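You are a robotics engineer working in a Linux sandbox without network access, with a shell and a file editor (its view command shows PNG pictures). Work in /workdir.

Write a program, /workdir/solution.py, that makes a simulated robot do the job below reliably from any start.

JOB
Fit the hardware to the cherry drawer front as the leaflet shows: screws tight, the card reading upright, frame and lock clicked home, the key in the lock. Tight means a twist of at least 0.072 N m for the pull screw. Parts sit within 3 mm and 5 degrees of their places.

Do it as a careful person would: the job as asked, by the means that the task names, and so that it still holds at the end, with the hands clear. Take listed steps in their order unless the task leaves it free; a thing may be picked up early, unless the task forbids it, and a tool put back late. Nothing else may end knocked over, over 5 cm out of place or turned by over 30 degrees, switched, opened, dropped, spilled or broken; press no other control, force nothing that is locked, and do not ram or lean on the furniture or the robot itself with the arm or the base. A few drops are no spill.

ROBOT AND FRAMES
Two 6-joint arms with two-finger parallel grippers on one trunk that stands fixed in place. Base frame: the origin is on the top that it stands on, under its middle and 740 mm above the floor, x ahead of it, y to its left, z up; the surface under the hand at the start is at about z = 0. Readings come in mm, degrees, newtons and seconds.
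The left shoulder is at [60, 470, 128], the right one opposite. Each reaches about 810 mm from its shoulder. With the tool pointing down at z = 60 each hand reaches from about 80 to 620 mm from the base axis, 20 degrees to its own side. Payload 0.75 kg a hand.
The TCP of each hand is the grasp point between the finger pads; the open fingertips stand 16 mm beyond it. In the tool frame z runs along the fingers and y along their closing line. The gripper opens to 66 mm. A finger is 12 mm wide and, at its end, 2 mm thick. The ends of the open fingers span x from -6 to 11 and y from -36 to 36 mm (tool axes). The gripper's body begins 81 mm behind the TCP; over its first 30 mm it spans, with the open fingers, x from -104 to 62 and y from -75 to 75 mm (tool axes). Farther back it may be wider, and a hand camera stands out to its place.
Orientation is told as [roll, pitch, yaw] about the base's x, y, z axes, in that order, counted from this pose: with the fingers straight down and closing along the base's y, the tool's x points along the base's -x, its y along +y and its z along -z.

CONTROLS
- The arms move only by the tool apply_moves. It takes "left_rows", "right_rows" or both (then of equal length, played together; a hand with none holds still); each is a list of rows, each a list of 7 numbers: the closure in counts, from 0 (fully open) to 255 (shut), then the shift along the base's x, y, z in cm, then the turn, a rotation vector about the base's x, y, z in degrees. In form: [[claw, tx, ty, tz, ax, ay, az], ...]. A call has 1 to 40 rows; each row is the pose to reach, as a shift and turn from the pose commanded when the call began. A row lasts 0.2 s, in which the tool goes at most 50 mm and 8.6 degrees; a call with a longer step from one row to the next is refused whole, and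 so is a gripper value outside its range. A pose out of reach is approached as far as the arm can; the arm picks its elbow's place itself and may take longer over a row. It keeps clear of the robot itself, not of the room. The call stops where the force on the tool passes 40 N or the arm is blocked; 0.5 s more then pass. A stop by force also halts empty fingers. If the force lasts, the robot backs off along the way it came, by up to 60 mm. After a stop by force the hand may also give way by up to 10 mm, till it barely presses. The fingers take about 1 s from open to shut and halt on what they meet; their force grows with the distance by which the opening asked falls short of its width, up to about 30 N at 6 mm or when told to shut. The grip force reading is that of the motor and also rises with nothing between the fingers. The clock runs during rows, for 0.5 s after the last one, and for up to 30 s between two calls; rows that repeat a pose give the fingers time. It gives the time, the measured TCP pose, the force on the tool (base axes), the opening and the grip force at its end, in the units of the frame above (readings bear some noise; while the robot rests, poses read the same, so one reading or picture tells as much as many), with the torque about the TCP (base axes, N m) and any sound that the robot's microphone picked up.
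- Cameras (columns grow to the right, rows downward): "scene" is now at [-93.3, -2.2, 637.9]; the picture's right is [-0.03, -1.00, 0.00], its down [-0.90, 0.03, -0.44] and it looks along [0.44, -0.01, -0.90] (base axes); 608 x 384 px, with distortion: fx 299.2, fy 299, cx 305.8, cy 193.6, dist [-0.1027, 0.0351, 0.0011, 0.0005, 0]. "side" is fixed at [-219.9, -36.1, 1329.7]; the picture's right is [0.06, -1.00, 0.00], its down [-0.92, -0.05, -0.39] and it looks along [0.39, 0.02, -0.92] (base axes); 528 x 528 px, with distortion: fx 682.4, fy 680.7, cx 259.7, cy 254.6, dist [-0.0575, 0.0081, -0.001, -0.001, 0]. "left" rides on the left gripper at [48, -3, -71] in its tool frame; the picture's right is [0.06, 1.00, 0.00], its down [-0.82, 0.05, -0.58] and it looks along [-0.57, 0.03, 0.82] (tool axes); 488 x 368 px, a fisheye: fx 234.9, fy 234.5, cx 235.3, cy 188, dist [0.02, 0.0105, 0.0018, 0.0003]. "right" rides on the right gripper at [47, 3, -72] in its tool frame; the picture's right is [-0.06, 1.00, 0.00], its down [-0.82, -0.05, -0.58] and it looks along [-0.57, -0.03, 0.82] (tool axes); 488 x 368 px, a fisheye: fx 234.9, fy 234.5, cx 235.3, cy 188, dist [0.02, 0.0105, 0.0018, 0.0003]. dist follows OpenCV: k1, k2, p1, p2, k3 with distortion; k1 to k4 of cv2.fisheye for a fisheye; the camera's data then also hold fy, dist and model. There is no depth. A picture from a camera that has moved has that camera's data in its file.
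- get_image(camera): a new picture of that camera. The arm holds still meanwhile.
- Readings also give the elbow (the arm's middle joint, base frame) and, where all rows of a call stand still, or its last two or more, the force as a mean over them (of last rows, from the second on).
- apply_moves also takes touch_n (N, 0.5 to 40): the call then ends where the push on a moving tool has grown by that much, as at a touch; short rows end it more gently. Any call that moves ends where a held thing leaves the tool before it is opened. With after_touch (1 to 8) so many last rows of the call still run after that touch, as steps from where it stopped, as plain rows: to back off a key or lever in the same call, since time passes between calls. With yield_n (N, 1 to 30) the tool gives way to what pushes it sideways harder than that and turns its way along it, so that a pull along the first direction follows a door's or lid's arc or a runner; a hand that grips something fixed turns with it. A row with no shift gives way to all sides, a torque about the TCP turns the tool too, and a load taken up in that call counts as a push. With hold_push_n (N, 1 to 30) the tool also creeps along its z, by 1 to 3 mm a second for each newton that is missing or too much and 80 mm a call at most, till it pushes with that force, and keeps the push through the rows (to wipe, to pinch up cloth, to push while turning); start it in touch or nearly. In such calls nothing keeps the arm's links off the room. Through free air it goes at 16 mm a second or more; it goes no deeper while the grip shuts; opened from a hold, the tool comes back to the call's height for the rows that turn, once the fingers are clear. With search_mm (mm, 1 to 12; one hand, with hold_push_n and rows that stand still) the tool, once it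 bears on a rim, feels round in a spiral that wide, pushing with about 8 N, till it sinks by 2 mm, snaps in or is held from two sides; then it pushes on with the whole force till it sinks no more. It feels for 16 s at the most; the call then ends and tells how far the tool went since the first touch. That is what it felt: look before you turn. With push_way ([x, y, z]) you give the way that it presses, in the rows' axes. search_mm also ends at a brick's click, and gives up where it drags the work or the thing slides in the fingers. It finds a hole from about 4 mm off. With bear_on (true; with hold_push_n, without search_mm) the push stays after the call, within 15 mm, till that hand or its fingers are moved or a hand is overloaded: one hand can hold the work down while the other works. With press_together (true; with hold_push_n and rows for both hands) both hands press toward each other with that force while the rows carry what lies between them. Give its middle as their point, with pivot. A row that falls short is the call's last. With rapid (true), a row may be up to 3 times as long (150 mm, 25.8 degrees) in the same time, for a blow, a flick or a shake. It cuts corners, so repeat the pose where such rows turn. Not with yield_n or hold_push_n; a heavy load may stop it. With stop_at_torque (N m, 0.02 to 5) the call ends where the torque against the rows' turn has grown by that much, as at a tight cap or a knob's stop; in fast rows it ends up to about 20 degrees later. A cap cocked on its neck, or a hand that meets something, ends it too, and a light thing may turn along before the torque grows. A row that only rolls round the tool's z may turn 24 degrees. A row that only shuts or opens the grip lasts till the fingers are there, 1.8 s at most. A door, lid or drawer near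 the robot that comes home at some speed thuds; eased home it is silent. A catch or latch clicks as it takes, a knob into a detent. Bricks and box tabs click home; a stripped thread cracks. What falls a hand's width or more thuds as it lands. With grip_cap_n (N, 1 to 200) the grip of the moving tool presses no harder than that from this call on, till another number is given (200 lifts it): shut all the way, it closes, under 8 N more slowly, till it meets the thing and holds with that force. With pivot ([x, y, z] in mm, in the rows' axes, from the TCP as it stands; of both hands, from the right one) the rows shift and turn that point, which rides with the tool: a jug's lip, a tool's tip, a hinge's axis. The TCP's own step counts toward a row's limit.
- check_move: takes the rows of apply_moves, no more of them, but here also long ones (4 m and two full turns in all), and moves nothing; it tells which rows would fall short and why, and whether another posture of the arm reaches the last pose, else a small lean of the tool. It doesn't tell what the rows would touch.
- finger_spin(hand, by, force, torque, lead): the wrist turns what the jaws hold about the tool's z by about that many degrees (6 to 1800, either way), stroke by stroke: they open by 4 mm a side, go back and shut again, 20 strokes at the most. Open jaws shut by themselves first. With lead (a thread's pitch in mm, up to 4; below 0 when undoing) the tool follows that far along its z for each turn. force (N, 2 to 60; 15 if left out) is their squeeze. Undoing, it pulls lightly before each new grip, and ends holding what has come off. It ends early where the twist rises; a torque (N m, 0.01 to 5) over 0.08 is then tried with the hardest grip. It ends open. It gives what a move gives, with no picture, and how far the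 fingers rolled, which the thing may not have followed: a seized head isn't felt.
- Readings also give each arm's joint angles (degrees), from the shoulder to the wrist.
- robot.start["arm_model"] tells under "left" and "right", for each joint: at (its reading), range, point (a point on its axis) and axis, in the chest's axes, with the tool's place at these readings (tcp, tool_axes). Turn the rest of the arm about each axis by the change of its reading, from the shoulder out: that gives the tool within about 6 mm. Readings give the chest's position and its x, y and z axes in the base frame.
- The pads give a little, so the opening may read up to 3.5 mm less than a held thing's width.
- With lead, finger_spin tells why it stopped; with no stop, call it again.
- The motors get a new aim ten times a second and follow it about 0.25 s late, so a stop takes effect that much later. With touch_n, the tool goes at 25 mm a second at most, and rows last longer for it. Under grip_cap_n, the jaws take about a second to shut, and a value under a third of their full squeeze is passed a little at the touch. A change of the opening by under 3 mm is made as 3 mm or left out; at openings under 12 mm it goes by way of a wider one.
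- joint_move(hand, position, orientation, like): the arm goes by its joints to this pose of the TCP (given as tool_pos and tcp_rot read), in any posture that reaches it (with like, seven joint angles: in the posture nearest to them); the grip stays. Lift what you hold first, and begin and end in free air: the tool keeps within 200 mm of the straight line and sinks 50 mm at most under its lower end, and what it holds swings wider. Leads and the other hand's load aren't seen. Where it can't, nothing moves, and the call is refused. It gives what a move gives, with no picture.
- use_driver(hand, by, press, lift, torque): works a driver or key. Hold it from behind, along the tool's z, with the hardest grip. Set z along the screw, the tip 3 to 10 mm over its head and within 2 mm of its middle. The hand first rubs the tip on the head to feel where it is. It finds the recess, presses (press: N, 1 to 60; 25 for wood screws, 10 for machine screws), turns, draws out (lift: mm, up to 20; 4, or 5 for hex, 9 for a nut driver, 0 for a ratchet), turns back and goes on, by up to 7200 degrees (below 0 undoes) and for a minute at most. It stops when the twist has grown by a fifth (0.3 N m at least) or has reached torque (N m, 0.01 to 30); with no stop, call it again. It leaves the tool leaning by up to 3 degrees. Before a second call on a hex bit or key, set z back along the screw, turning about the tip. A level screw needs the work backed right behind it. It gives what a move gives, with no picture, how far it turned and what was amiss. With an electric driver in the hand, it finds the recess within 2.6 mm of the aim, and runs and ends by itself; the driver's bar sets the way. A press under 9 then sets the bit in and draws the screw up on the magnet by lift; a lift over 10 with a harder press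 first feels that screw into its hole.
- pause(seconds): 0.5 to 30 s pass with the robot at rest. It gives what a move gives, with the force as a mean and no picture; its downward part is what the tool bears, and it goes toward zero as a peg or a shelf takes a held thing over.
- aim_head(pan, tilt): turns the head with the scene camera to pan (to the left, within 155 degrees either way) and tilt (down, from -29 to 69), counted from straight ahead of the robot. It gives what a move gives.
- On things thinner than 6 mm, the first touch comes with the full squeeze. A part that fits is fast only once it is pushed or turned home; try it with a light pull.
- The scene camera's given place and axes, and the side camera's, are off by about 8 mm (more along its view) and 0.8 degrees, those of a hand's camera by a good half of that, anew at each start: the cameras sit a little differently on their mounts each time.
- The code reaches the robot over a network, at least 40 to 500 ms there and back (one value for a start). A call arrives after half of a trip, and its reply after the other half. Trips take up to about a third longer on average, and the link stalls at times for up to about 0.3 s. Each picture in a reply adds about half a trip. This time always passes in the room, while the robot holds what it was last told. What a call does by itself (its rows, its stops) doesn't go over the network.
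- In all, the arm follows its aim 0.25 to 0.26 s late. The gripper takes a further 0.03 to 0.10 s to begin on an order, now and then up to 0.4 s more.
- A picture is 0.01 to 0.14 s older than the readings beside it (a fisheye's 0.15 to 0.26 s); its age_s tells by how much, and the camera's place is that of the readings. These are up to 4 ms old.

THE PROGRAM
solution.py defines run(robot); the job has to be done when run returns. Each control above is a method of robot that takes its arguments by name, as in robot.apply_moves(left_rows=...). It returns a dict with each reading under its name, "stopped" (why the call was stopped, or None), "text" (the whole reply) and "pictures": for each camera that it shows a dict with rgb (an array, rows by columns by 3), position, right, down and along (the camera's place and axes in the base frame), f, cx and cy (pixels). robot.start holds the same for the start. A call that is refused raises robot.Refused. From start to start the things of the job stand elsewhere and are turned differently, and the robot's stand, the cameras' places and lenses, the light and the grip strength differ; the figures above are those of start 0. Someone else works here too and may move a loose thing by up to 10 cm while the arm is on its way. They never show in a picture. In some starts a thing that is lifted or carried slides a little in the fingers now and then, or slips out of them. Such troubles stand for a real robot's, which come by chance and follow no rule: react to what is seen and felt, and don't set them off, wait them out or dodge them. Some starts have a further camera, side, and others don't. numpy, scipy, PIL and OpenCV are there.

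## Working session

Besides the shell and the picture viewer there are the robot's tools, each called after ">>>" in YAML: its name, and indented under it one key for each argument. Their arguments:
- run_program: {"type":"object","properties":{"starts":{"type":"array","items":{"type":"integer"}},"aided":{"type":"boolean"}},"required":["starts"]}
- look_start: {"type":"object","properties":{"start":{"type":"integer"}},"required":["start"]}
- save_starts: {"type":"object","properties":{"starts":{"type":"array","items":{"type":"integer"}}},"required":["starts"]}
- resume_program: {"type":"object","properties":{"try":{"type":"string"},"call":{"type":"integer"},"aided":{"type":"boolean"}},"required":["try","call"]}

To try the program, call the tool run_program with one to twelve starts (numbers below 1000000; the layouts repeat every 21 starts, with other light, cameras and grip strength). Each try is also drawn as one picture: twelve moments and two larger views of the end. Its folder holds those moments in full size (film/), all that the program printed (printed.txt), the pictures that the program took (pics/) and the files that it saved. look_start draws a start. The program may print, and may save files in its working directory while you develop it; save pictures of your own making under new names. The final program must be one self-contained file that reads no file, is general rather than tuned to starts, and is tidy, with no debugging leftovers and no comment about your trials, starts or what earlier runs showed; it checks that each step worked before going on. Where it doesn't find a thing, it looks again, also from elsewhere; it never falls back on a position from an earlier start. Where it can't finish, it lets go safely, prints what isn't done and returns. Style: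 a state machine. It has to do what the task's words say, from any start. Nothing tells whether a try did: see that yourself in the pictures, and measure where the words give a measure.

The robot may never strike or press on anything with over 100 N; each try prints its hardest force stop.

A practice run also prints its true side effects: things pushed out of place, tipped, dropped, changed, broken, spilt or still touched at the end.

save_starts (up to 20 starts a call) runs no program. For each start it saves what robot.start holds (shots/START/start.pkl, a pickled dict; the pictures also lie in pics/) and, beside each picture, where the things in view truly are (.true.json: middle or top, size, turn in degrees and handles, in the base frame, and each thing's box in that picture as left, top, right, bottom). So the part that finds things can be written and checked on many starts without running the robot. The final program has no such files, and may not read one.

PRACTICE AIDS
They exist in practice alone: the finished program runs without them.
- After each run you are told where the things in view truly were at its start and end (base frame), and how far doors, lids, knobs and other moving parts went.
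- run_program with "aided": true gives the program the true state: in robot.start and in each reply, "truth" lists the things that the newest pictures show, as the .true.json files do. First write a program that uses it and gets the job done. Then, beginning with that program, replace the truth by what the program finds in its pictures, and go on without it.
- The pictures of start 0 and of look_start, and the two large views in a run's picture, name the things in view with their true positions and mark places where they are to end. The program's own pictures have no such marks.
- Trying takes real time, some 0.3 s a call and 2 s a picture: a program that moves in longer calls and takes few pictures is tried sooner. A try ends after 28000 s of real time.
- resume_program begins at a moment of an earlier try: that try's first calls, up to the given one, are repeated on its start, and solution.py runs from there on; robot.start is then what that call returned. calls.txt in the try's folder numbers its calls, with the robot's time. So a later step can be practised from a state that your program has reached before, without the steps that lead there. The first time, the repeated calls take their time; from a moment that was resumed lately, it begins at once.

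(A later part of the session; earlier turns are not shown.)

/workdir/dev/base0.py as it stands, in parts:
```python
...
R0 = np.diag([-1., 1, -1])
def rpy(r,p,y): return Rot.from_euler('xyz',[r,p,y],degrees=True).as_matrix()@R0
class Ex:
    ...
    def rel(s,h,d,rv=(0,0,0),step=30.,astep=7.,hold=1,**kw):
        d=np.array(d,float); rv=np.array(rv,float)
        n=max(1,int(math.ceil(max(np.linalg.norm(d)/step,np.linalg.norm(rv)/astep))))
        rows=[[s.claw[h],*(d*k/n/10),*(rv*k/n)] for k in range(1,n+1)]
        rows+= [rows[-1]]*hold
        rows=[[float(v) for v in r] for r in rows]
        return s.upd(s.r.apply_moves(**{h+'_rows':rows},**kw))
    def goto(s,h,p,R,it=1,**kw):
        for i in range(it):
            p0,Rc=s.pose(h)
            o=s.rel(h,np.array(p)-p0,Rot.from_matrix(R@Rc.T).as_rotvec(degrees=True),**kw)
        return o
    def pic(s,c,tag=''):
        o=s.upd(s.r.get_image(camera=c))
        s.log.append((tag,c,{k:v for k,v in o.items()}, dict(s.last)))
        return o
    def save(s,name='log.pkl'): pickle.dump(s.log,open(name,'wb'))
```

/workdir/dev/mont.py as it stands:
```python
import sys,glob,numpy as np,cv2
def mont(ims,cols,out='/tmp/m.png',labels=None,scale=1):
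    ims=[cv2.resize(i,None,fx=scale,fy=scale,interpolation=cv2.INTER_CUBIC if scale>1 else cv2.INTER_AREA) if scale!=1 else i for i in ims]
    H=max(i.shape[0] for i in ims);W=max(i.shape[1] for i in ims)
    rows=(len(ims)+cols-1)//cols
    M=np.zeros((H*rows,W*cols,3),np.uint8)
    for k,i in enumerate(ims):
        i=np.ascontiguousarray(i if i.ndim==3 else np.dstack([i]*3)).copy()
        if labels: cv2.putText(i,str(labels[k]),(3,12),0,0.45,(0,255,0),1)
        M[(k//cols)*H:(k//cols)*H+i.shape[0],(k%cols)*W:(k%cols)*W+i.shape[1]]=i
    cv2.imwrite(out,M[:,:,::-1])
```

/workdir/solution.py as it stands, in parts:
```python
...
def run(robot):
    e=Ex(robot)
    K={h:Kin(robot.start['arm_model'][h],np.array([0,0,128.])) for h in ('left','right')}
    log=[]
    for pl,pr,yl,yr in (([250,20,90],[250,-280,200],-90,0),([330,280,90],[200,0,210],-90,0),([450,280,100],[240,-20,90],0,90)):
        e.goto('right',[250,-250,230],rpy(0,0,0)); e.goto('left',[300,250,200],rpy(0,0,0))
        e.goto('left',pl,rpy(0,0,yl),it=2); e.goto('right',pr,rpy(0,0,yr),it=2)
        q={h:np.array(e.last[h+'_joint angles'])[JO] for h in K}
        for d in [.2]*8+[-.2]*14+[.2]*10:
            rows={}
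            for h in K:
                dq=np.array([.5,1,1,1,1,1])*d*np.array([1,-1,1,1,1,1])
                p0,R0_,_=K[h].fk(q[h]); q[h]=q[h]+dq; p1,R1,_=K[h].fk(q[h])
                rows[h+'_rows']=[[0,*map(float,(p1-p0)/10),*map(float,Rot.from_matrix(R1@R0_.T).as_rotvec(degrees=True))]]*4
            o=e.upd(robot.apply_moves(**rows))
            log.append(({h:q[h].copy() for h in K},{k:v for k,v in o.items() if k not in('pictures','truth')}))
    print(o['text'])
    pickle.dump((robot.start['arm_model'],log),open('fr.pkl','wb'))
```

View /tmp/m.png

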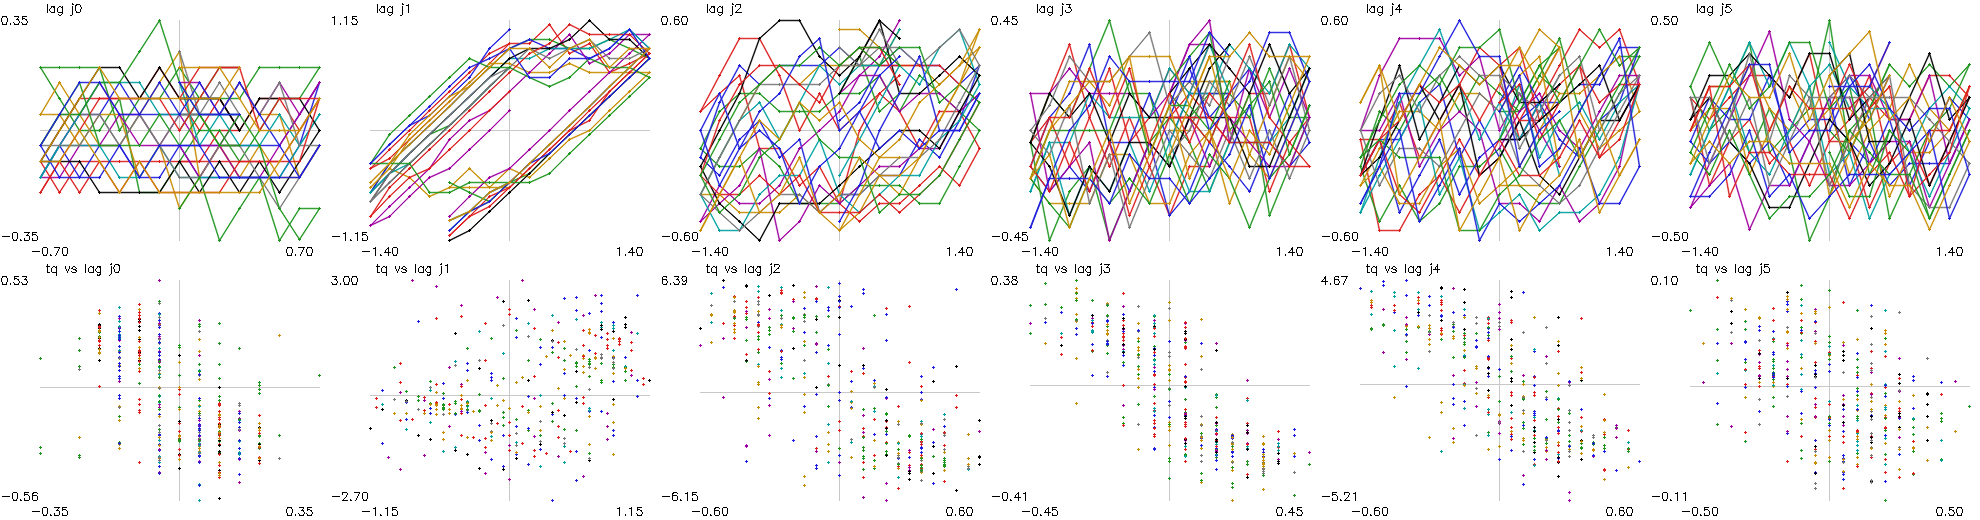

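```bash
cd /workdir; cat > dev/vis0.py <<'EOF'
import numpy as np, cv2, pickle, sys
sys.path.insert(0,'/workdir/dev')
from mont import mont
from scipy.spatial.transform import Rotation as Rot
from scipy.optimize import least_squares
from scipy.ndimage import map_coordinates
def se3(R=np.eye(3),t=(0,0,0)):
    T=np.eye(4); T[:3,:3]=R; T[:3,3]=t; return T
def planar(x,y,yaw,z=0): return se3(Rot.from_euler('z',yaw,degrees=True).as_matrix(),(x,y,z))
def app(T,P): return np.asarray(P,float)@T[:3,:3].T+T[:3,3]
inv=np.linalg.inv
class View:
    def __init__(s,pic):
        s.rgb=np.asarray(pic['rgb']); s.img=s.rgb.astype(np.float32)
        R=Rot.from_matrix(np.array([pic['right'],pic['down'],pic['along']]).T).as_matrix()
        s.T=se3(R,pic['position']); s.f=np.array([pic['f'],pic.get('fy',pic['f'])]); s.c=np.array([pic['cx'],pic['cy']])
        s.k=np.array(pic['dist']); s.fish=pic.get('model')=='fisheye'
    def proj(s,P):
        P=np.asarray(P,float); k=s.k
        if s.fish:
            r=np.hypot(P[...,0],P[...,1])+1e-9; th=np.arctan2(r,P[...,2]); t2=th*th
            d=th*(1+t2*(k[0]+t2*(k[1]+t2*(k[2]+t2*k[3]))))/r
            return P[...,:2]*d[...,None]*s.f+s.c
        x=P[...,0]/P[...,2]; y=P[...,1]/P[...,2]; r2=x*x+y*y; g=1+r2*(k[0]+r2*(k[1]+r2*k[4]))
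        return np.stack([x*g+2*k[2]*x*y+k[3]*(r2+2*x*x),y*g+k[2]*(r2+2*y*y)+2*k[3]*x*y],-1)*s.f+s.c
    def ray(s,uv):
        uv=np.asarray(uv,float).reshape(-1,1,2); K=np.array([[s.f[0],0,s.c[0]],[0,s.f[1],s.c[1]],[0,0,1]])
        n=(cv2.fisheye.undistortPoints(uv,K,s.k) if s.fish else cv2.undistortPoints(uv,K,s.k)).reshape(-1,2)
        return np.c_[n,np.ones(len(n))]
    def samp(s,uv,img=None):
        img=s.img if img is None else img
        u=uv.reshape(-1,uv.shape[-2],2).astype(np.float32)
        return cv2.remap(img,u[...,0],u[...,1],cv2.INTER_CUBIC).reshape(*uv.shape[:-1],-1)
def ortho(v,Tco,x0,x1,y0,y1,z,res):
    X,Y=np.meshgrid(np.arange(x0,x1,res),np.arange(y1,y0,-res))
    uv=v.proj(app(Tco,np.stack([X,Y,np.full_like(X,z,dtype=float)],-1)))
    return np.clip(v.samp(uv),0,255).astype(np.uint8)
def grid(im,x0,x1,y0,y1,res,step=10):
    im=im.copy()
    for x in np.arange(np.ceil(x0/step)*step,x1,step):
        u=int(round((x-x0)/res)); im[::6,u]=(0,255,0)
        if x%(2*step)==0: cv2.putText(im,'%d'%x,(u-8,im.shape[0]-3),0,.35,(0,255,0),1)
    for y in np.arange(np.ceil(y0/step)*step,y1,step):
        u=min(int(round((y1-y)/res)),im.shape[0]-1); im[u,::6]=(0,255,0)
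        if y%(2*step)==0: cv2.putText(im,'%d'%y,(0,u+3),0,.35,(0,255,0),1)
    return im
def line(a,b,step=4,trim=1.):
    a=np.array(a,float);b=np.array(b,float); L=np.linalg.norm(b-a); n=step if isinstance(step,tuple) else None
    n=n[0] if n else max(2,int(L/step))
    t=np.linspace(trim/L,1-trim/L,n)[:,None]
    return np.c_[a+(b-a)*t,np.tile((b-a)/L,(n,1))]
def rect(cx,cy,w,h,z,nw,nh,trim=1.5):
    c=[(cx-w/2,cy-h/2,z),(cx+w/2,cy-h/2,z),(cx+w/2,cy+h/2,z),(cx-w/2,cy+h/2,z)]
    return np.vstack([line(c[i],c[(i+1)%4],((nw,nh)[i%2],),trim) for i in range(4)])
def circ(cx,cy,r,z,n,a0=0,a1=360):
    a=np.radians(a0+(a1-a0)*(np.arange(n)+.5)/n)
    return np.c_[cx+r*np.cos(a),cy+r*np.sin(a),np.full(n,z),-np.sin(a),np.cos(a),np.zeros(n)]
def finger_mask(v):
    g=cv2.GaussianBlur(v.img,(0,0),1.2); m=(g.max(2)<45).astype(np.uint8)
    m=cv2.morphologyEx(m,cv2.MORPH_OPEN,np.ones((7,7),np.uint8))
    n,lab=cv2.connectedComponents(m); ids=set(lab[-1])|set(lab[:,0])|set(lab[:,-1]); ids.discard(0)
    m=np.isin(lab,list(ids)).astype(np.uint8)
    return cv2.dilate(m,np.ones((9,9),np.uint8))
def normals(v,T,M):
    P=app(T,M[:,:3]); uv=v.proj(P); t=v.proj(P+.1*M[:,3:6]@T[:3,:3].T)-uv; t/=np.linalg.norm(t,axis=1)[:,None]+1e-9
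    return uv,t,np.c_[-t[:,1],t[:,0]]   # normal points outward for a CCW outline seen from above
def search(v,T,M,W,r,mask=None,thr=4):
    """W: per-point colour weights (inside minus outside positive); zero row = any"""
    uv,t,n=normals(v,T,M)
    s=np.arange(-r-1.5,r+1.51,.5)
    pts=uv[:,None]+n[:,None]*s[None,:,None]
    prof=sum(v.samp(pts+t[:,None]*k) for k in(-1,0,1))/3
    g=(prof[:,:-2]-prof[:,2:])
    resp=np.where(np.abs(W).sum(1)[:,None]>0,np.einsum('nsc,nc->ns',g,W),np.linalg.norm(g,axis=2)/1.7)
    ss=s[1:-1]; pk=(resp[:,1:-1]>=resp[:,:-2])&(resp[:,1:-1]>resp[:,2:])
    sc=np.where(pk,resp[:,1:-1]*np.exp(-.5*(ss[1:-1]/r)**2),0); i=sc.argmax(1)+1; k=np.arange(len(M))
    a,b,c=resp[k,i-1],resp[k,i],resp[k,i+1]
    d=ss[i]+.25*(a-c)/np.minimum(a-2*b+c,-1e-6)
    H,Wd=v.img.shape[:2]; e=uv+n*d[:,None]
    ok=(sc.max(1)>thr)&(e[:,0]>3)&(e[:,0]<Wd-4)&(e[:,1]>3)&(e[:,1]<H-4)&(app(T,M[:,:3])[:,2]>5)
    if mask is not None:
        for q in(e,uv):
            ii=np.clip(q.round().astype(int),0,[Wd-1,H-1]); ok&=mask[ii[:,1],ii[:,0]]==0
    return e,n,ok,b
def bump(T,x,c=np.zeros(3)):
    R=Rot.from_rotvec(x[3:6],degrees=True).as_matrix()
    return T@se3(R,c-R@c+x[:3])
def fitpose(v,T,M,W,rs=(12,8,5,3,2,2),mask=None):
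    for r in rs:
        e,n,ok,b=search(v,T,M,W,r,mask)
        f=lambda x:np.r_[((v.proj(app(bump(T,x),M[ok,:3]))-e[ok])*n[ok]).sum(1),x*.02]
        o=least_squares(f,np.zeros(6),loss='cauchy',f_scale=max(r/6,.3)); T=bump(T,o.x)
    return T,ok,o.fun[:-6]
def overlay(v,T,M,ok=None,sc=2):
    im=cv2.resize(v.rgb,None,fx=sc,fy=sc,interpolation=cv2.INTER_CUBIC)
    uv=(v.proj(app(T,M[:,:3]))+.5)*sc-.5
    for i,p in enumerate(uv):
        if 0<=p[0]<im.shape[1]-1 and 0<=p[1]<im.shape[0]-1: cv2.circle(im,(int(round(p[0])),int(round(p[1]))),1 if sc>1 else 0,(0,255,0) if ok is None or ok[i] else (255,0,255),-1)
    return im
def load(run): 
    L=pickle.load(open(f'/workdir/runs/{run}/log.pkl','rb'))
    return [View(l[2]['pictures'][l[1]]) for l in L],L
EOF
cat > dev/g1.py <<'EOF'
from vis0 import *
V,L=load('004_start0')
TF=planar(232,-15,-83); TB=planar(413,290,-88)
MF=rect(0,0,340,144,19,60,30); WF=np.tile([.5,0,-.5],(len(MF),1))
out=[]
for i in (11,23,21,16):
    v=V[i]; T0=inv(v.T)@TF
    T,ok,r=fitpose(v,T0,MF,WF,(30,20,12,8,5,3,2),finger_mask(v))
    Tc=TF@inv(T); print(i,ok.sum(),np.std(r).round(2),(Tc[:3,3]-v.T[:3,3]).round(1),Rot.from_matrix(Tc[:3,:3]@v.T[:3,:3].T).as_rotvec(degrees=True).round(2))
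    if i in(11,16): out.append(grid(ortho(v,T,-180,180,-80,80,19,.4),-180,180,-80,80,.4))
MB=np.vstack([rect(0,-26,150,28,27,30,6),circ(0,-85,15,28,20),circ(-60,-85,12,28,20),rect(0,35,104,48,22,20,10)])
WB=np.tile([.4,.4,.2],(len(MB),1))
for i in (10,0):
    v=V[i]; T0=inv(v.T)@TB
    T,ok,r=fitpose(v,T0,MB,WB,(20,12,8,5,3,2),finger_mask(v))
    Tc=TB@inv(T); print(i,ok.sum(),np.std(r).round(2),(Tc[:3,3]-v.T[:3,3]).round(1),Rot.from_matrix(Tc[:3,:3]@v.T[:3,:3].T).as_rotvec(degrees=True).round(2))
    out.append(overlay(v,T,MB,ok,1))
mont(out,2)
EOF
cd dev; python3 g1.py
```

```text
11 110 0.08 [ 7.7  1.9 -6.5] [-0.15 -0.97 -0.02]
23 141 0.11 [ 6.5  2.7 -6.5] [-0.33 -1.31 -0.06]
21 89 0.49 [58.7  9.3  4.5] [-1.77  9.75  0.11]
16 98 0.14 [ 8.   2.6 -5.6] [-0.1  -0.88  0.16]
10 172 0.35 [-1.3  1.7 17.4] [-0.36  0.62 -1.66]
0 161 0.58 [ 0.1  2.  16.2] [-0.13  0.75 -1.54]
```

View /tmp/m.png

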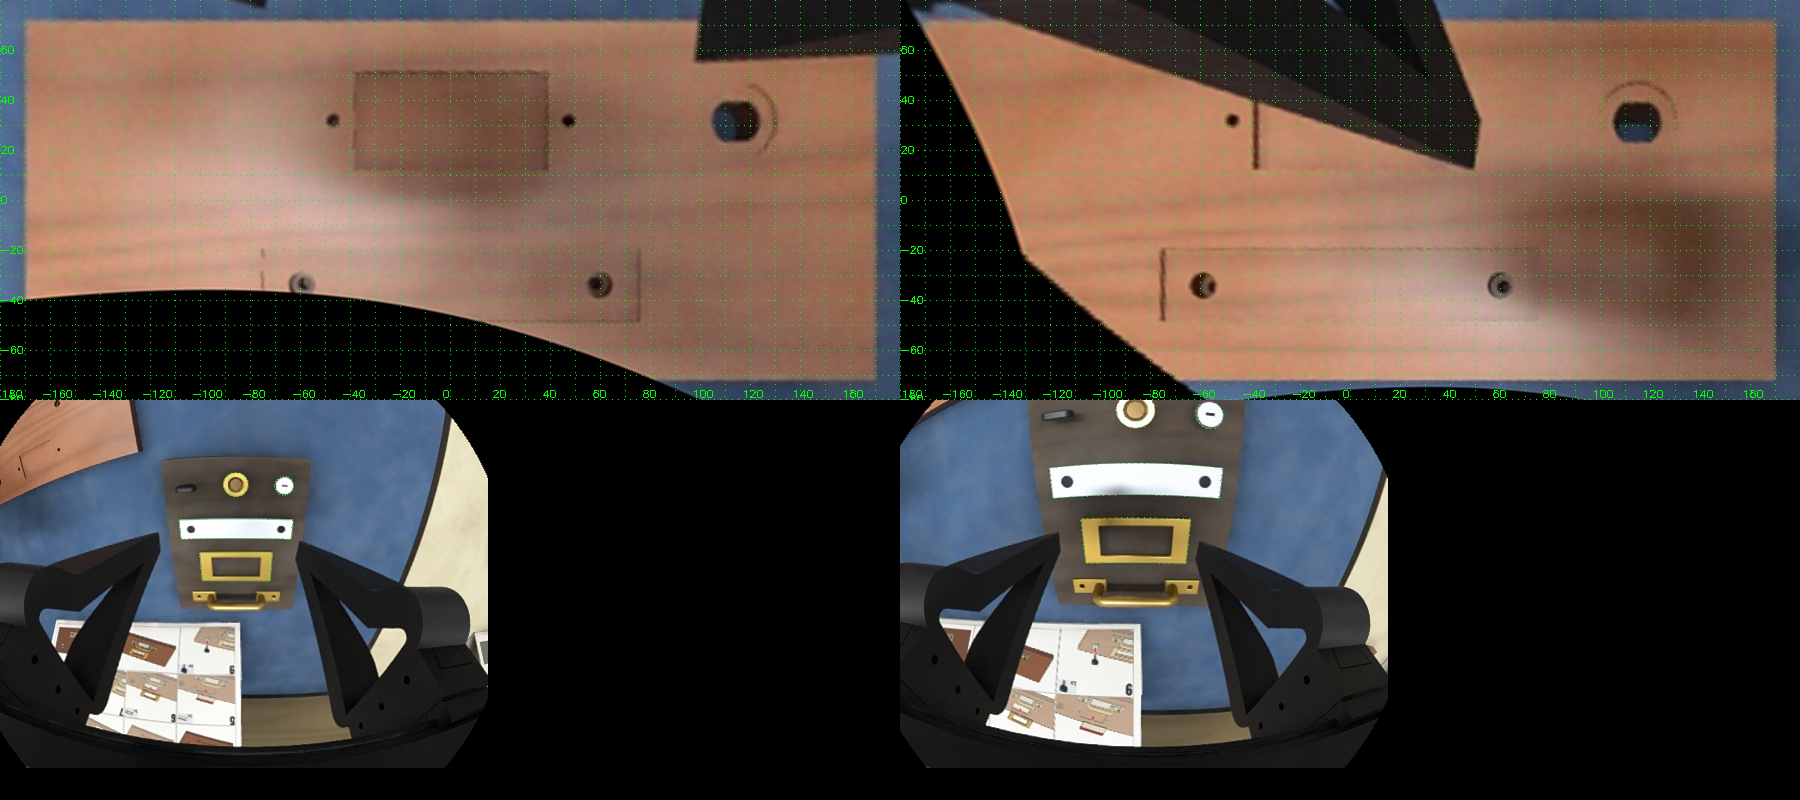

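```bash
cd /workdir/dev; cat >> vis0.py <<'EOF'
def bundle(views,Ts,model,par,free,rs=(3,2,1.5,1.5),masks=None,verbose=True):
    """model(par, cam_pos_in_obj)->list of (name,M,W)"""
    masks=masks or [finger_mask(v) for v in views]; Ts=list(Ts); par=dict(par)
    def build(p,T):
        G=model(p,inv(T)[:3,3]); return np.vstack([g[1] for g in G]),np.vstack([np.tile(g[2],(len(g[1]),1)) for g in G]),np.concatenate([[g[0]]*len(g[1]) for g in G])
    for r in rs:
        obs=[]
        for v,T,m in zip(views,Ts,masks):
            M,W,nm=build(par,T); e,n,ok,b=search(v,T,M[:,:6],W,r,m)
            if M.shape[1]>6: ok&=M[:,6]>0
            obs.append((e,n,ok,nm))
        def f(x):
            p={**par,**{k:par[k]+d for k,d in zip(free,x)}}; out=[]
            for i,(v,T,(e,n,ok,nm)) in enumerate(zip(views,Ts,obs)):
                M=build(p,T)[0]; out.append(((v.proj(app(bump(T,x[len(free)+6*i:][:6]),M[ok,:3]))-e[ok])*n[ok]).sum(1))
            return np.r_[np.concatenate(out),x*.02]
        o=least_squares(f,np.zeros(len(free)+6*len(views)),loss='cauchy',f_scale=.3,max_nfev=12)
        par.update({k:par[k]+d for k,d in zip(free,o.x)}); Ts=[bump(T,o.x[len(free)+6*i:][:6]) for i,T in enumerate(Ts)]
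    sd=np.sqrt(np.diag(np.linalg.inv(o.jac.T@o.jac)))*.2
    if verbose:
        print(', '.join('%s %.2f±%.2f'%(k,par[k],s) for k,s in zip(free,sd)))
        names=np.concatenate([nm[ok] for e,n,ok,nm in obs]); res=o.fun[:len(names)]
        print('  '.join('%s n%d %.2f/%.2f'%(k,(names==k).sum(),np.median(res[names==k]),1.48*np.median(np.abs(res[names==k]))) for k in dict.fromkeys(names)))
    return par,Ts,[(build(par,T)[0],ob[2]) for T,ob in zip(Ts,obs)]
def facing(M,cam,sign=1):
    """append a flag: the outward (sign=1) wall under this edge faces the camera"""
    out=np.c_[M[:,4],-M[:,3]]*sign
    return np.c_[M,((cam[:2]-M[:,:2])*out).sum(1)>0]
def allv(M): return np.c_[M,np.ones(len(M))]
def away(M,cam,sign=1):
    M=facing(M,cam,sign); M[:,6]=1-M[:,6]; return M
def camerr(v,Tobj,T):
    Tc=Tobj@inv(T); return (Tc[:3,3]-v.T[:3,3]).round(1),Rot.from_matrix(Tc[:3,:3]@v.T[:3,:3].T).as_rotvec(degrees=True).round(2)
EOF
cat > g2.py <<'EOF'
from vis0 import *
V,L=load('004_start0')
TF=planar(232,-15,-83); TB=planar(413,290,-88)
def front(p,cam):
    D=[-.33]*3; z=19
    G=[('out',allv(rect(0,0,340,144,z,60,30)),[.5,0,-.5])]
    for s in(-1,1):
        G+=[('ph',allv(circ(s*p['px'],p['py'],p['pr'],z-p['bd'],14)),D),('fh',allv(circ(s*p['fx'],p['fy'],p['fr'],z,10)),D)]
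    G+=[('lock',allv(np.vstack([circ(p['lx'],p['ly'],p['lr'],z-p['rd'],8,-50,50),circ(p['lx'],p['ly'],p['lr'],z-p['rd'],8,130,230),
        line((p['lx']-4,p['ly']-p['lf'],z-p['rd']),(p['lx']+4,p['ly']-p['lf'],z-p['rd']),(5,)),line((p['lx']+4,p['ly']+p['lf'],z-p['rd']),(p['lx']-4,p['ly']+p['lf'],z-p['rd']),(5,))])),D)]
    G+=[('card',facing(rect(0,p['fy'],p['cw'],p['ch'],z,16,10),cam,-1),D),('bp',facing(rect(0,p['py'],p['bw'],p['bh'],z,24,10),cam,-1),D),('ring',facing(circ(p['lx'],p['ly'],p['rr'],z,24),cam,-1),D)]
    G+=[('cardf',facing(rect(0,p['fy'],p['cw'],p['ch'],z-p['cd'],16,10),cam,-1),[.33]*3)]
    return G
par=dict(px=60,py=-34,pr=5,bd=1,fx=47,fy=32,fr=2.5,lx=115,ly=32,lr=9.5,lf=8,rd=1,cw=78,ch=39,bw=151,bh=29,rr=15.7,cd=2)
idx=[11,12,13,14,15,16,23]; Ts=[]
E=None
for i in idx:
    v=V[i]; T=inv(v.T)@TF if E is None else inv(v.T@E)@TF
    G=front(par,inv(T)[:3,3])[:6]; M=np.vstack([g[1] for g in G])[:,:6]; W=np.vstack([np.tile(g[2],(len(g[1]),1)) for g in G])
    T,ok,r=fitpose(v,T,M,W,(20,12,8,5,3,2) if E is None else (8,5,3,2),finger_mask(v)); E=inv(v.T)@TF@inv(T); Ts.append(T)
par,Ts,ms=bundle([V[i] for i in idx],Ts,front,par,list(par))
for i,T in zip(idx,Ts): print(i,*camerr(V[i],TF,T))
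out=[grid(ortho(V[15],Ts[4],90,140,7,57,18,.1),90,140,7,57,.1,5),grid(ortho(V[14],Ts[3],-85,-35,-59,-9,18,.1),-85,-35,-59,-9,.1,5),grid(ortho(V[13],Ts[2],-60,-10,7,57,19,.1),-60,-10,7,57,.1,5)]
mont(out,3)

def board(p,cam):
    B=[.4,.4,.2]; D=[-.33]*3
    G=[('out',away(rect(0,0,190,240,p['bz'],30,36),cam),[.4,0,-.6])]
    G+=[('plate',away(rect(0,p['by'],p['bw'],p['bh'],27,30,6),cam),B)]
    for s in(-1,1):
        G+=[('bh',allv(circ(s*p['bx'],p['by'],p['br'],27,14)),D),('ph',allv(circ(s*p['px'],p['py'],p['pr'],p['pz'],10)),D)]
        G+=[('foot',away(np.vstack([line((s*70,p['py']-s*p['pw']/2,p['pz']),(s*70,p['py']+s*p['pw']/2,p['pz']),(6,))]),cam),B)]
        G+=[('foot2',away(rect(s*60,p['py'],20,p['pw'],p['pz'],6,1)[[0,1,2,3,4,5,7,8,9,10,11,12]],cam),B)]
    G+=[('frame',away(rect(0,p['fy'],p['fw'],p['fh'],p['fz'],20,10),cam),B),('win',away(rect(0,p['fy'],p['ww'],p['wh'],p['fz'],14,8),cam,-1),[-.4,-.4,-.2])]
    G+=[('ring',away(circ(0,p['ry'],p['rr'],p['rz'],28),cam),B),('lock',away(circ(p['lx'],p['ry'],p['lr'],p['lz'],24),cam),B)]
    return G
par=dict(bz=12,by=-26,bw=150,bh=28,bx=60,br=5,px=60,py=90,pr=2.4,pz=20,pw=18,fy=35,fw=104,fh=48,fz=22,ww=70,wh=32,ry=-85,rr=15,rz=28,lx=-60,lr=12,lz=28)
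idx=[10,0,1,2,3,4,5,6,7,8,9]; Ts=[]; E=None
for i in idx:
    v=V[i]; T=inv(v.T)@TB if E is None else inv(v.T@E)@TB
    G=board(par,inv(T)[:3,3])[1:]; M=np.vstack([g[1] for g in G])[:,:6]; W=np.vstack([np.tile(g[2],(len(g[1]),1)) for g in G])
    T,ok,r=fitpose(v,T,M,W,(20,12,8,5,3,2) if E is None else (12,8,5,3,2),finger_mask(v)); E=inv(v.T)@TB@inv(T); Ts.append(T)
par,Ts,ms=bundle([V[i] for i in idx],Ts,board,par,list(par),rs=(5,3,2,1.5))
for i,T in zip(idx,Ts): print(i,*camerr(V[i],TB,T))
pickle.dump((idx,Ts),open('/tmp/b.pkl','wb'))
def cr(i,P,w=55,sc=5):
    k=idx.index(i); u=V[i].proj(app(Ts[k],P)).astype(int); im=np.pad(V[i].rgb,((w,w),(w,w),(0,0)))[u[1]:u[1]+2*w,u[0]:u[0]+2*w]
    return cv2.resize((255*(im/255.)**.7).astype(np.uint8),None,fx=3.6,fy=3.6,interpolation=cv2.INTER_CUBIC)
mont([cr(4,(0,-85,28)),cr(5,(-60,-85,28)),cr(6,(60,-85,35)),cr(4,(60,-85,35)),cr(8,(60,-85,35)),cr(8,(-60,-85,28)),cr(8,(0,-85,28)),cr(1,(55,90,28))],4,'/tmp/m2.png')
EOF
python3 g2.py
```

```text
px 59.96±0.05, py -33.92±0.03, pr 5.18±0.02, bd 1.27±0.10, fx 46.97±0.03, fy 32.00±0.04, fr 2.47±0.02, lx 114.87±0.05, ly 31.89±0.04, lr 9.57±0.02, lf 8.10±0.03, rd 1.27±0.07, cw 77.56±0.04, ch 39.42±0.07, bw 151.49±0.10, bh 29.75±0.08, rr 15.74±0.04, cd 2.66±0.04
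out n561 0.00/0.08  ph n114 0.04/0.22  fh n117 0.07/0.19  lock n137 0.03/0.14  card n199 -0.08/0.19  bp n126 -0.02/0.15  ring n58 -0.09/0.34  cardf n186 0.12/0.34
11 [ 7.6  2.6 -6.6] [-0.25 -1.01 -0.03]
12 [ 8.1  2.7 -5.6] [-0.08 -0.85  0.11]
13 [ 7.8  2.5 -5.5] [-0.09 -0.81  0.13]
14 [ 7.8  2.5 -6.1] [-0.11 -0.94  0.22]
15 [ 7.   2.9 -5.8] [-0.15 -0.9   0.1 ]
16 [ 7.6  2.4 -5.9] [-0.07 -1.01  0.18]
23 [ 6.5  2.3 -6.8] [-0.28 -1.33 -0.05]
bz 15.81±0.07, by -25.98±0.06, bw 149.70±0.09, bh 27.64±0.04, bx 59.99±0.04, br 5.34±0.01, px 60.09±0.05, py 90.18±0.10, pr 2.74±0.03, pz 19.40±0.09, pw 18.12±0.14, fy 34.99±0.09, fw 102.84±0.07, fh 47.39±0.15, fz 22.03±0.07, ww 70.73±0.16, wh 32.51±0.16, ry -84.90±0.05, rr 15.13±0.02, rz 27.97±0.10, lx -60.13±0.06, lr 10.67±0.04, lz 27.91±0.11
out n722 -0.00/0.14  plate n359 -0.00/0.14  bh n194 0.04/0.17  ph n187 0.06/0.28  foot n93 0.14/0.21  foot2 n109 -0.03/0.24  frame n364 -0.01/0.18  win n149 0.00/0.27  ring n112 -0.01/0.11  lock n76 -0.01/0.10
10 [-1.7  3.8 15.1] [-0.76  0.43 -1.69]
0 [-0.8  4.3 14.6] [-0.77  0.41 -1.53]
1 [-0.5  6.  14.6] [-1.06  0.45 -1.61]
2 [-0.7  5.  14.3] [-0.88  0.48 -1.4 ]
3 [-0.7  4.5 14.4] [-0.78  0.41 -1.27]
4 [-0.5  4.  14.5] [-0.72  0.49 -1.21]
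5 [-0.9  4.  14.6] [-0.72  0.39 -1.16]
6 [-0.2  4.1 14.4] [-0.61  0.52 -1.27]
7 [ 4.5  2.6 14. ] [-0.67  0.8  -1.3 ]
8 [-8.1  3.3 11.7] [ 0.97  0.36 -0.75]
9 [-6.9  4.9 11.7] [ 0.62  0.4  -0.86]
```

View /tmp/m.png

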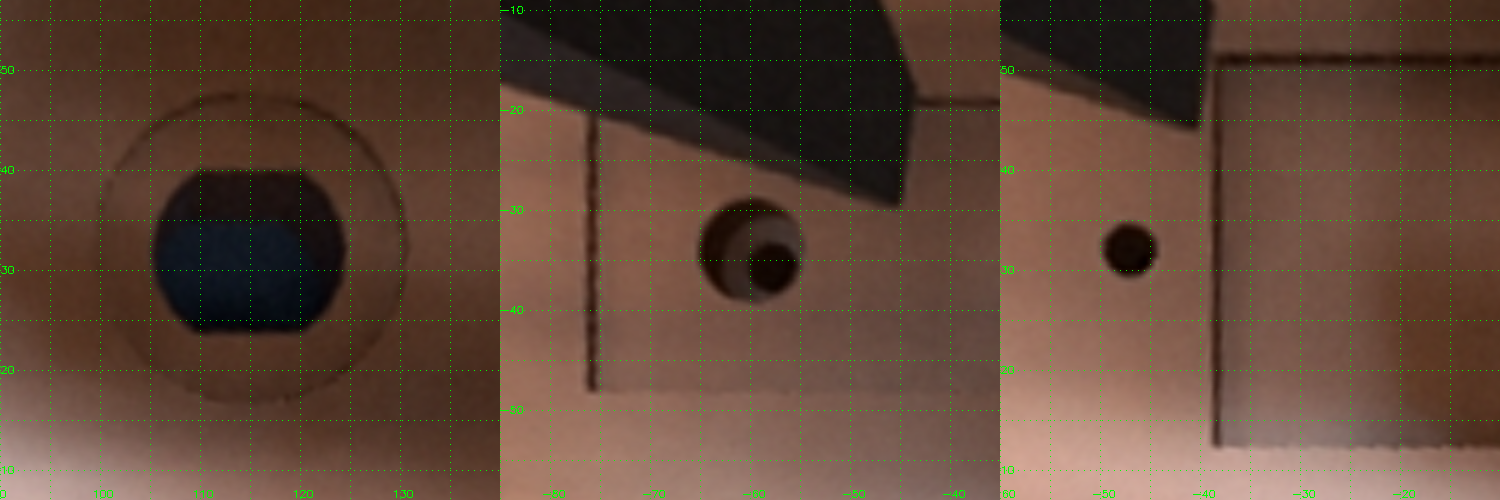

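View /tmp/m2.png

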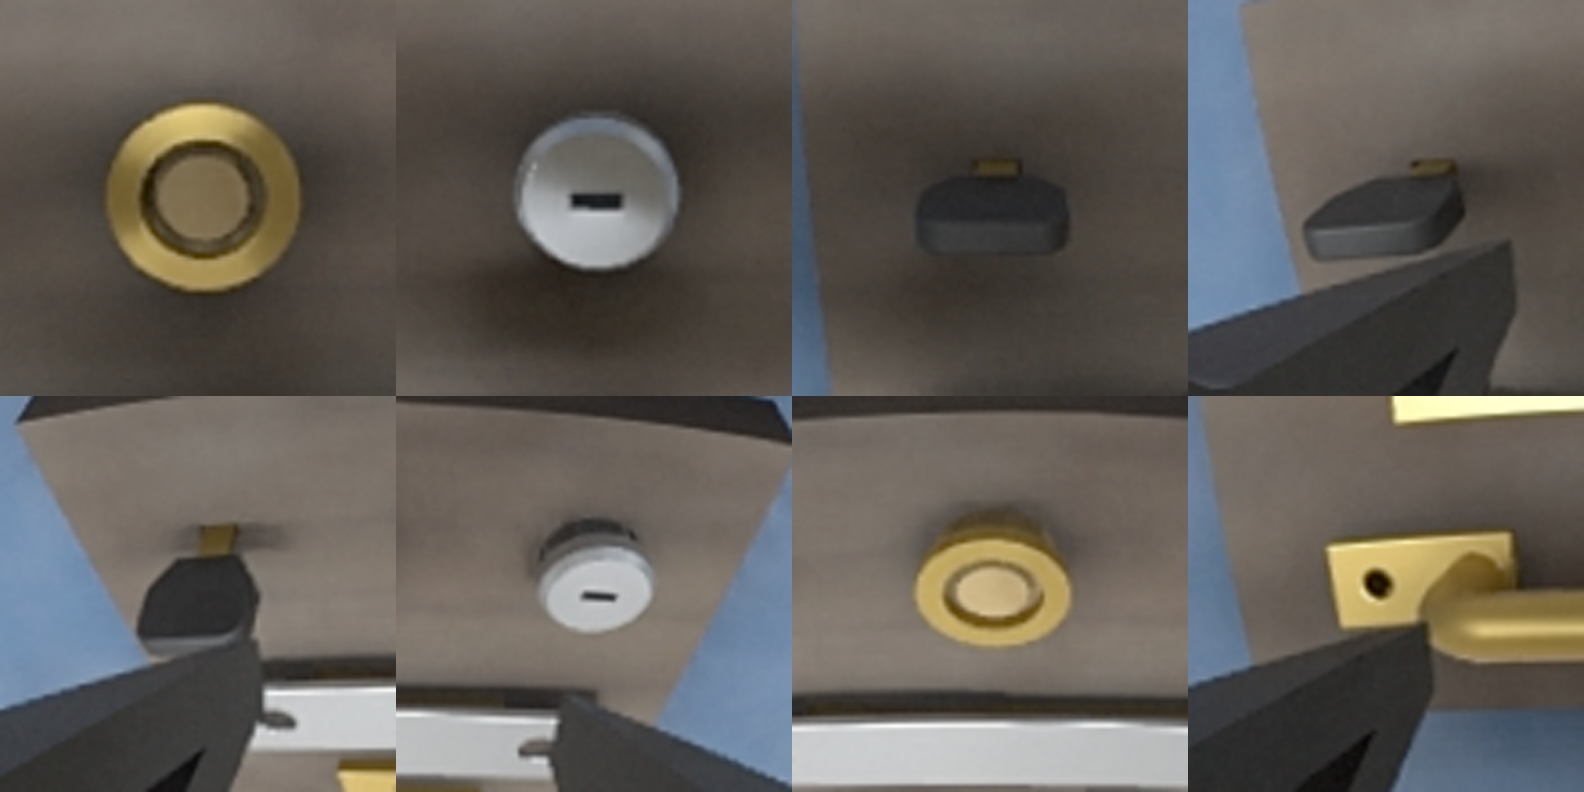

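```bash
cd /workdir
cat dev/base0.py > solution.py; cat >> solution.py <<'EOF'
def run(robot):
    e=Ex(robot)
    T=dict(e.truth)
    F=np.array(T['cherry drawer front']['centre'])
    for h,y in (('left',1),('right',-1)):
        e.goto('right',[260,-230,230],rpy(0,0,0)); e.goto('left',[260,230,200],rpy(0,0,0))
        e.goto(h,[F[0]-45,F[1]+y*20,60],rpy(0,0,0),it=2)
        for c in (0,50,100,150,200,235,255,200,100,0):
            e.claw[h]=c; o=e.rel(h,[0,0,0],hold=3); e.pic(h,'%s %.1f'%(h,o[h+'_grip_width'])); print(h,c,o[h+'_grip_width'],o[h+'_grasp_force'],o['time_s'])
        e.rel(h,[0,0,100])
    # each hand seen by the other
    e.goto('right',[260,-230,230],rpy(0,0,0))
    e.goto('left',[250,30,120],rpy(0,0,0),it=2)
    e.goto('right',[250,-100,150],rpy(0,0,90)); e.goto('right',[250,-70,130],rpy(45,0,0)@R0@rpy(0,0,90),it=2); e.pic('right','other')
    e.claw['left']=180
    e.goto('left',[250,30,120],rpy(0,0,-90),it=2); e.pic('right','other')
    e.goto('right',[250,-150,170],rpy(0,0,90))
    e.goto('left',[260,230,200],rpy(0,0,0))
    e.save()
EOF
```

```text
(no output)
```

>>> run_program:
  starts: [0,4]
  aided: true

```text
start 0: the program ran to its end; ended at 76 s after 62 calls; force stops 0; side effects: none; picture: runs/007_start0/film.png
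truly, at the start (base frame, mm): cherry drawer front middle [232.0, -15.0, 10.0], turned -83.0 degrees; pull backplate middle [387.0, 289.0, 26.0], turned -88.0 degrees; drawer pull middle [503.0, 293.0, 31.0], turned -88.0 degrees; label card middle [183.0, -358.0, 31.0], turned -52.0 degrees; lock ring middle [328.0, 288.0, 26.0], turned -88.0 degrees; drawer key middle [331.0, 228.0, 25.0], turned -88.0 degrees; pull screw middle [234.0, -257.0, 32.0], turned -78.0 degrees; pull screw middle [273.0, -249.0, 32.0], turned -78.0 degrees; card frame middle [448.0, 291.0, 16.0], turned -88.0 degrees; drawer lock middle [326.0, 348.0, 16.0], turned -88.0 degrees; hardware board middle [413.0, 290.0, 14.0], turned -88.0 degrees; electric cross screwdriver middle [382.0, -285.0, 159.0], turned -99.0 degrees; way bar (green end pushed in: it drives in; red: o middle [377.0, -284.0, 108.0], slid to 5.0 (shut -5.0, open 5.0); electric cross screwdriver shaft middle [383.0, -285.0, 55.0], turned to -0.0 degrees (shut 0.0, open 360.0); screw block middle [253.0, -253.0, 15.0], turned -78.0 degrees; cross screwdriver middle [370.0, -367.0, 101.0], turned -99.0 degrees
truly, at the end (base frame, mm): cherry drawer front middle [232.0, -15.0, 10.0], turned -83.0 degrees; pull backplate middle [387.0, 289.0, 26.0], turned -88.0 degrees; drawer pull middle [503.0, 293.0, 31.0], turned -88.0 degrees; label card middle [183.0, -358.0, 31.0], turned -52.0 degrees; lock ring middle [328.0, 288.0, 26.0], turned -88.0 degrees; drawer key middle [331.0, 228.0, 25.0], turned -88.0 degrees; pull screw middle [234.0, -257.0, 32.0], turned -78.0 degrees; pull screw middle [273.0, -249.0, 32.0], turned -78.0 degrees; card frame middle [448.0, 291.0, 16.0], turned -88.0 degrees; drawer lock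 middle [326.0, 348.0, 16.0], turned -88.0 degrees; electric cross screwdriver middle [382.0, -285.0, 159.0], turned -99.0 degrees; screw block middle [253.0, -253.0, 15.0], turned -78.0 degrees; way bar (green end pushed in: it drives in; red: o middle [377.0, -284.0, 108.0], slid to 5.0 (shut -5.0, open 5.0); electric cross screwdriver shaft middle [383.0, -285.0, 55.0], turned to -0.0 degrees (shut 0.0, open 360.0); hardware board middle [413.0, 290.0, 14.0], turned -88.0 degrees; cross screwdriver middle [370.0, -367.0, 101.0], turned -99.0 degrees
truly, parts that move: way bar (green end pushed in: it drives in; red: o slides from -5 (shut) to 5 (open) mm: 5 at the start, 5 to 5 on the way, 5 at the end; electric cross screwdriver shaft turns from 0 (shut) to 360 (open) degrees: -0 at the start, -0 to -0 on the way, -0 at the end
left 0 66.0 0.1 9.2
left 50 53.0 0.0 11.0
left 100 40.0 0.0 12.7
left 150 27.0 0.1 14.8
left 200 13.9 0.1 16.4
left 235 6.0 0.0 18.2
left 255 0.0 23.8 19.9
left 200 13.9 0.0 21.6
left 100 40.0 0.0 23.4
left 0 66.0 0.1 25.7
right 0 66.0 0.1 36.0
right 50 53.0 0.1 37.8
right 100 40.0 0.0 39.5
right 150 27.0 0.0 41.2
right 200 13.9 0.1 42.9
right 235 6.0 0.0 44.6
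right 255 0.0 23.8 46.4
right 200 13.9 0.1 48.0
right 100 40.0 0.0 50.4
right 0 66.0 0.1 52.3

start 4: the program ran to its end; ended at 101 s after 62 calls; force stops 0; side effects: none; picture: runs/007_start4/film.png
truly, at the start (base frame, mm): cherry drawer front middle [262.0, -42.0, 10.0], turned -92.0 degrees; pull backplate middle [297.0, 278.0, 26.0], turned -58.0 degrees; drawer pull middle [396.0, 339.0, 31.0], turned -58.0 degrees; label card middle [188.0, -380.0, 31.0], turned -74.0 degrees; lock ring middle [247.0, 247.0, 26.0], turned -58.0 degrees; drawer key middle [279.0, 197.0, 25.0], turned -58.0 degrees; pull screw middle [245.0, -263.0, 32.0], turned -99.0 degrees; pull screw middle [284.0, -270.0, 32.0], turned -99.0 degrees; card frame middle [349.0, 310.0, 16.0], turned -58.0 degrees; drawer lock middle [215.0, 298.0, 16.0], turned -58.0 degrees; hardware board middle [319.0, 292.0, 14.0], turned -58.0 degrees; electric cross screwdriver middle [497.0, -235.0, 159.0], turned -123.0 degrees; way bar (green end pushed in: it drives in; red: o middle [493.0, -233.0, 108.0], slid to 5.0 (shut -5.0, open 5.0); electric cross screwdriver shaft middle [497.0, -235.0, 55.0], turned to -0.0 degrees (shut 0.0, open 360.0); cross screwdriver middle [452.0, -305.0, 101.0], turned -123.0 degrees; screw block middle [264.0, -266.0, 15.0], turned -99.0 degrees
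truly, at the end (base frame, mm): cherry drawer front middle [262.0, -42.0, 10.0], turned -92.0 degrees; pull backplate middle [297.0, 278.0, 26.0], turned -58.0 degrees; drawer pull middle [396.0, 339.0, 31.0], turned -58.0 degrees; label card middle [188.0, -380.0, 31.0], turned -74.0 degrees; lock ring middle [247.0, 247.0, 26.0], turned -58.0 degrees; drawer key middle [279.0, 197.0, 25.0], turned -58.0 degrees; pull screw middle [245.0, -263.0, 32.0], turned -99.0 degrees; pull screw middle [284.0, -270.0, 32.0], turned -99.0 degrees; card frame middle [349.0, 310.0, 16.0], turned -58.0 degrees; drawer lock middle [215.0, 298.0, 16.0], turned -58.0 degrees; screw block middle [264.0, -266.0, 15.0], turned -99.0 degrees; hardware board middle [319.0, 292.0, 14.0], turned -58.0 degrees; electric cross screwdriver middle [497.0, -235.0, 159.0], turned -123.0 degrees; cross screwdriver middle [452.0, -305.0, 101.0], turned -123.0 degrees; way bar (green end pushed in: it drives in; red: o middle [493.0, -233.0, 108.0], slid to 5.0 (shut -5.0, open 5.0); electric cross screwdriver shaft middle [497.0, -235.0, 55.0], turned to -0.0 degrees (shut 0.0, open 360.0)
truly, parts that move: way bar (green end pushed in: it drives in; red: o slides from -5 (shut) to 5 (open) mm: 5 at the start, 5 to 5 on the way, 5 at the end; electric cross screwdriver shaft turns from 0 (shut) to 360 (open) degrees: -0 at the start, -0 to -0 on the way, -0 at the end
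left 0 65.9 0.0 10.6
left 50 52.9 0.0 13.1
left 100 39.9 0.0 15.7
left 150 27.1 0.0 18.2
left 200 14.1 0.1 20.8
left 235 6.1 0.1 23.3
left 255 0.0 25.6 25.8
left 200 14.1 0.0 28.7
left 100 39.9 0.2 31.9
left 0 65.9 0.1 35.2
right 0 65.9 0.0 48.2
right 50 52.9 0.1 50.8
right 100 39.9 0.0 53.4
right 150 27.1 0.1 56.0
right 200 14.1 0.2 58.5
right 235 6.1 0.0 61.0
right 255 0.0 25.8 63.6
right 200 14.1 0.0 66.1
right 100 39.9 0.0 69.1
right 0 65.9 0.0 71.8
```

```bash
cd /workdir/dev; cat > g3.py <<'EOF'
from vis0 import *
V,L=load('007_start0')
g=lambda im:(255*(im/255.)**.55).astype(np.uint8)
def cr(v,x0,x1,y0,y1,sc):
    im=cv2.resize(g(v.rgb[y0:y1,x0:x1]),None,fx=sc,fy=sc,interpolation=cv2.INTER_CUBIC)
    for x in range(x0,x1):
        if x%20==0: cv2.putText(im,str(x),(int((x-x0+.5)*sc),10),0,.35,(0,255,0),1); im[::10,int((x-x0+.5)*sc)]=(0,255,0)
    for y in range(y0,y1):
        if y%20==0: cv2.putText(im,str(y),(0,int((y-y0+.5)*sc)),0,.35,(0,255,0),1); im[int((y-y0+.5)*sc),::10]=(0,255,0)
    return im
mont([cr(V[0],110,350,110,260,3.2),cr(V[3],110,350,110,260,3.2),cr(V[20],110,350,60,210,3.2),cr(V[21],110,350,60,210,3.2)],2)
print([l[0] for l in L])
EOF
python3 g3.py
```

```text
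['left 66.0', 'left 53.0', 'left 40.0', 'left 27.0', 'left 13.9', 'left 6.0', 'left 0.0', 'left 13.9', 'left 40.0', 'left 66.0', 'right 66.0', 'right 53.0', 'right 40.0', 'right 27.0', 'right 13.9', 'right 6.0', 'right 0.0', 'right 13.9', 'right 40.0', 'right 66.0', 'other', 'other']
```

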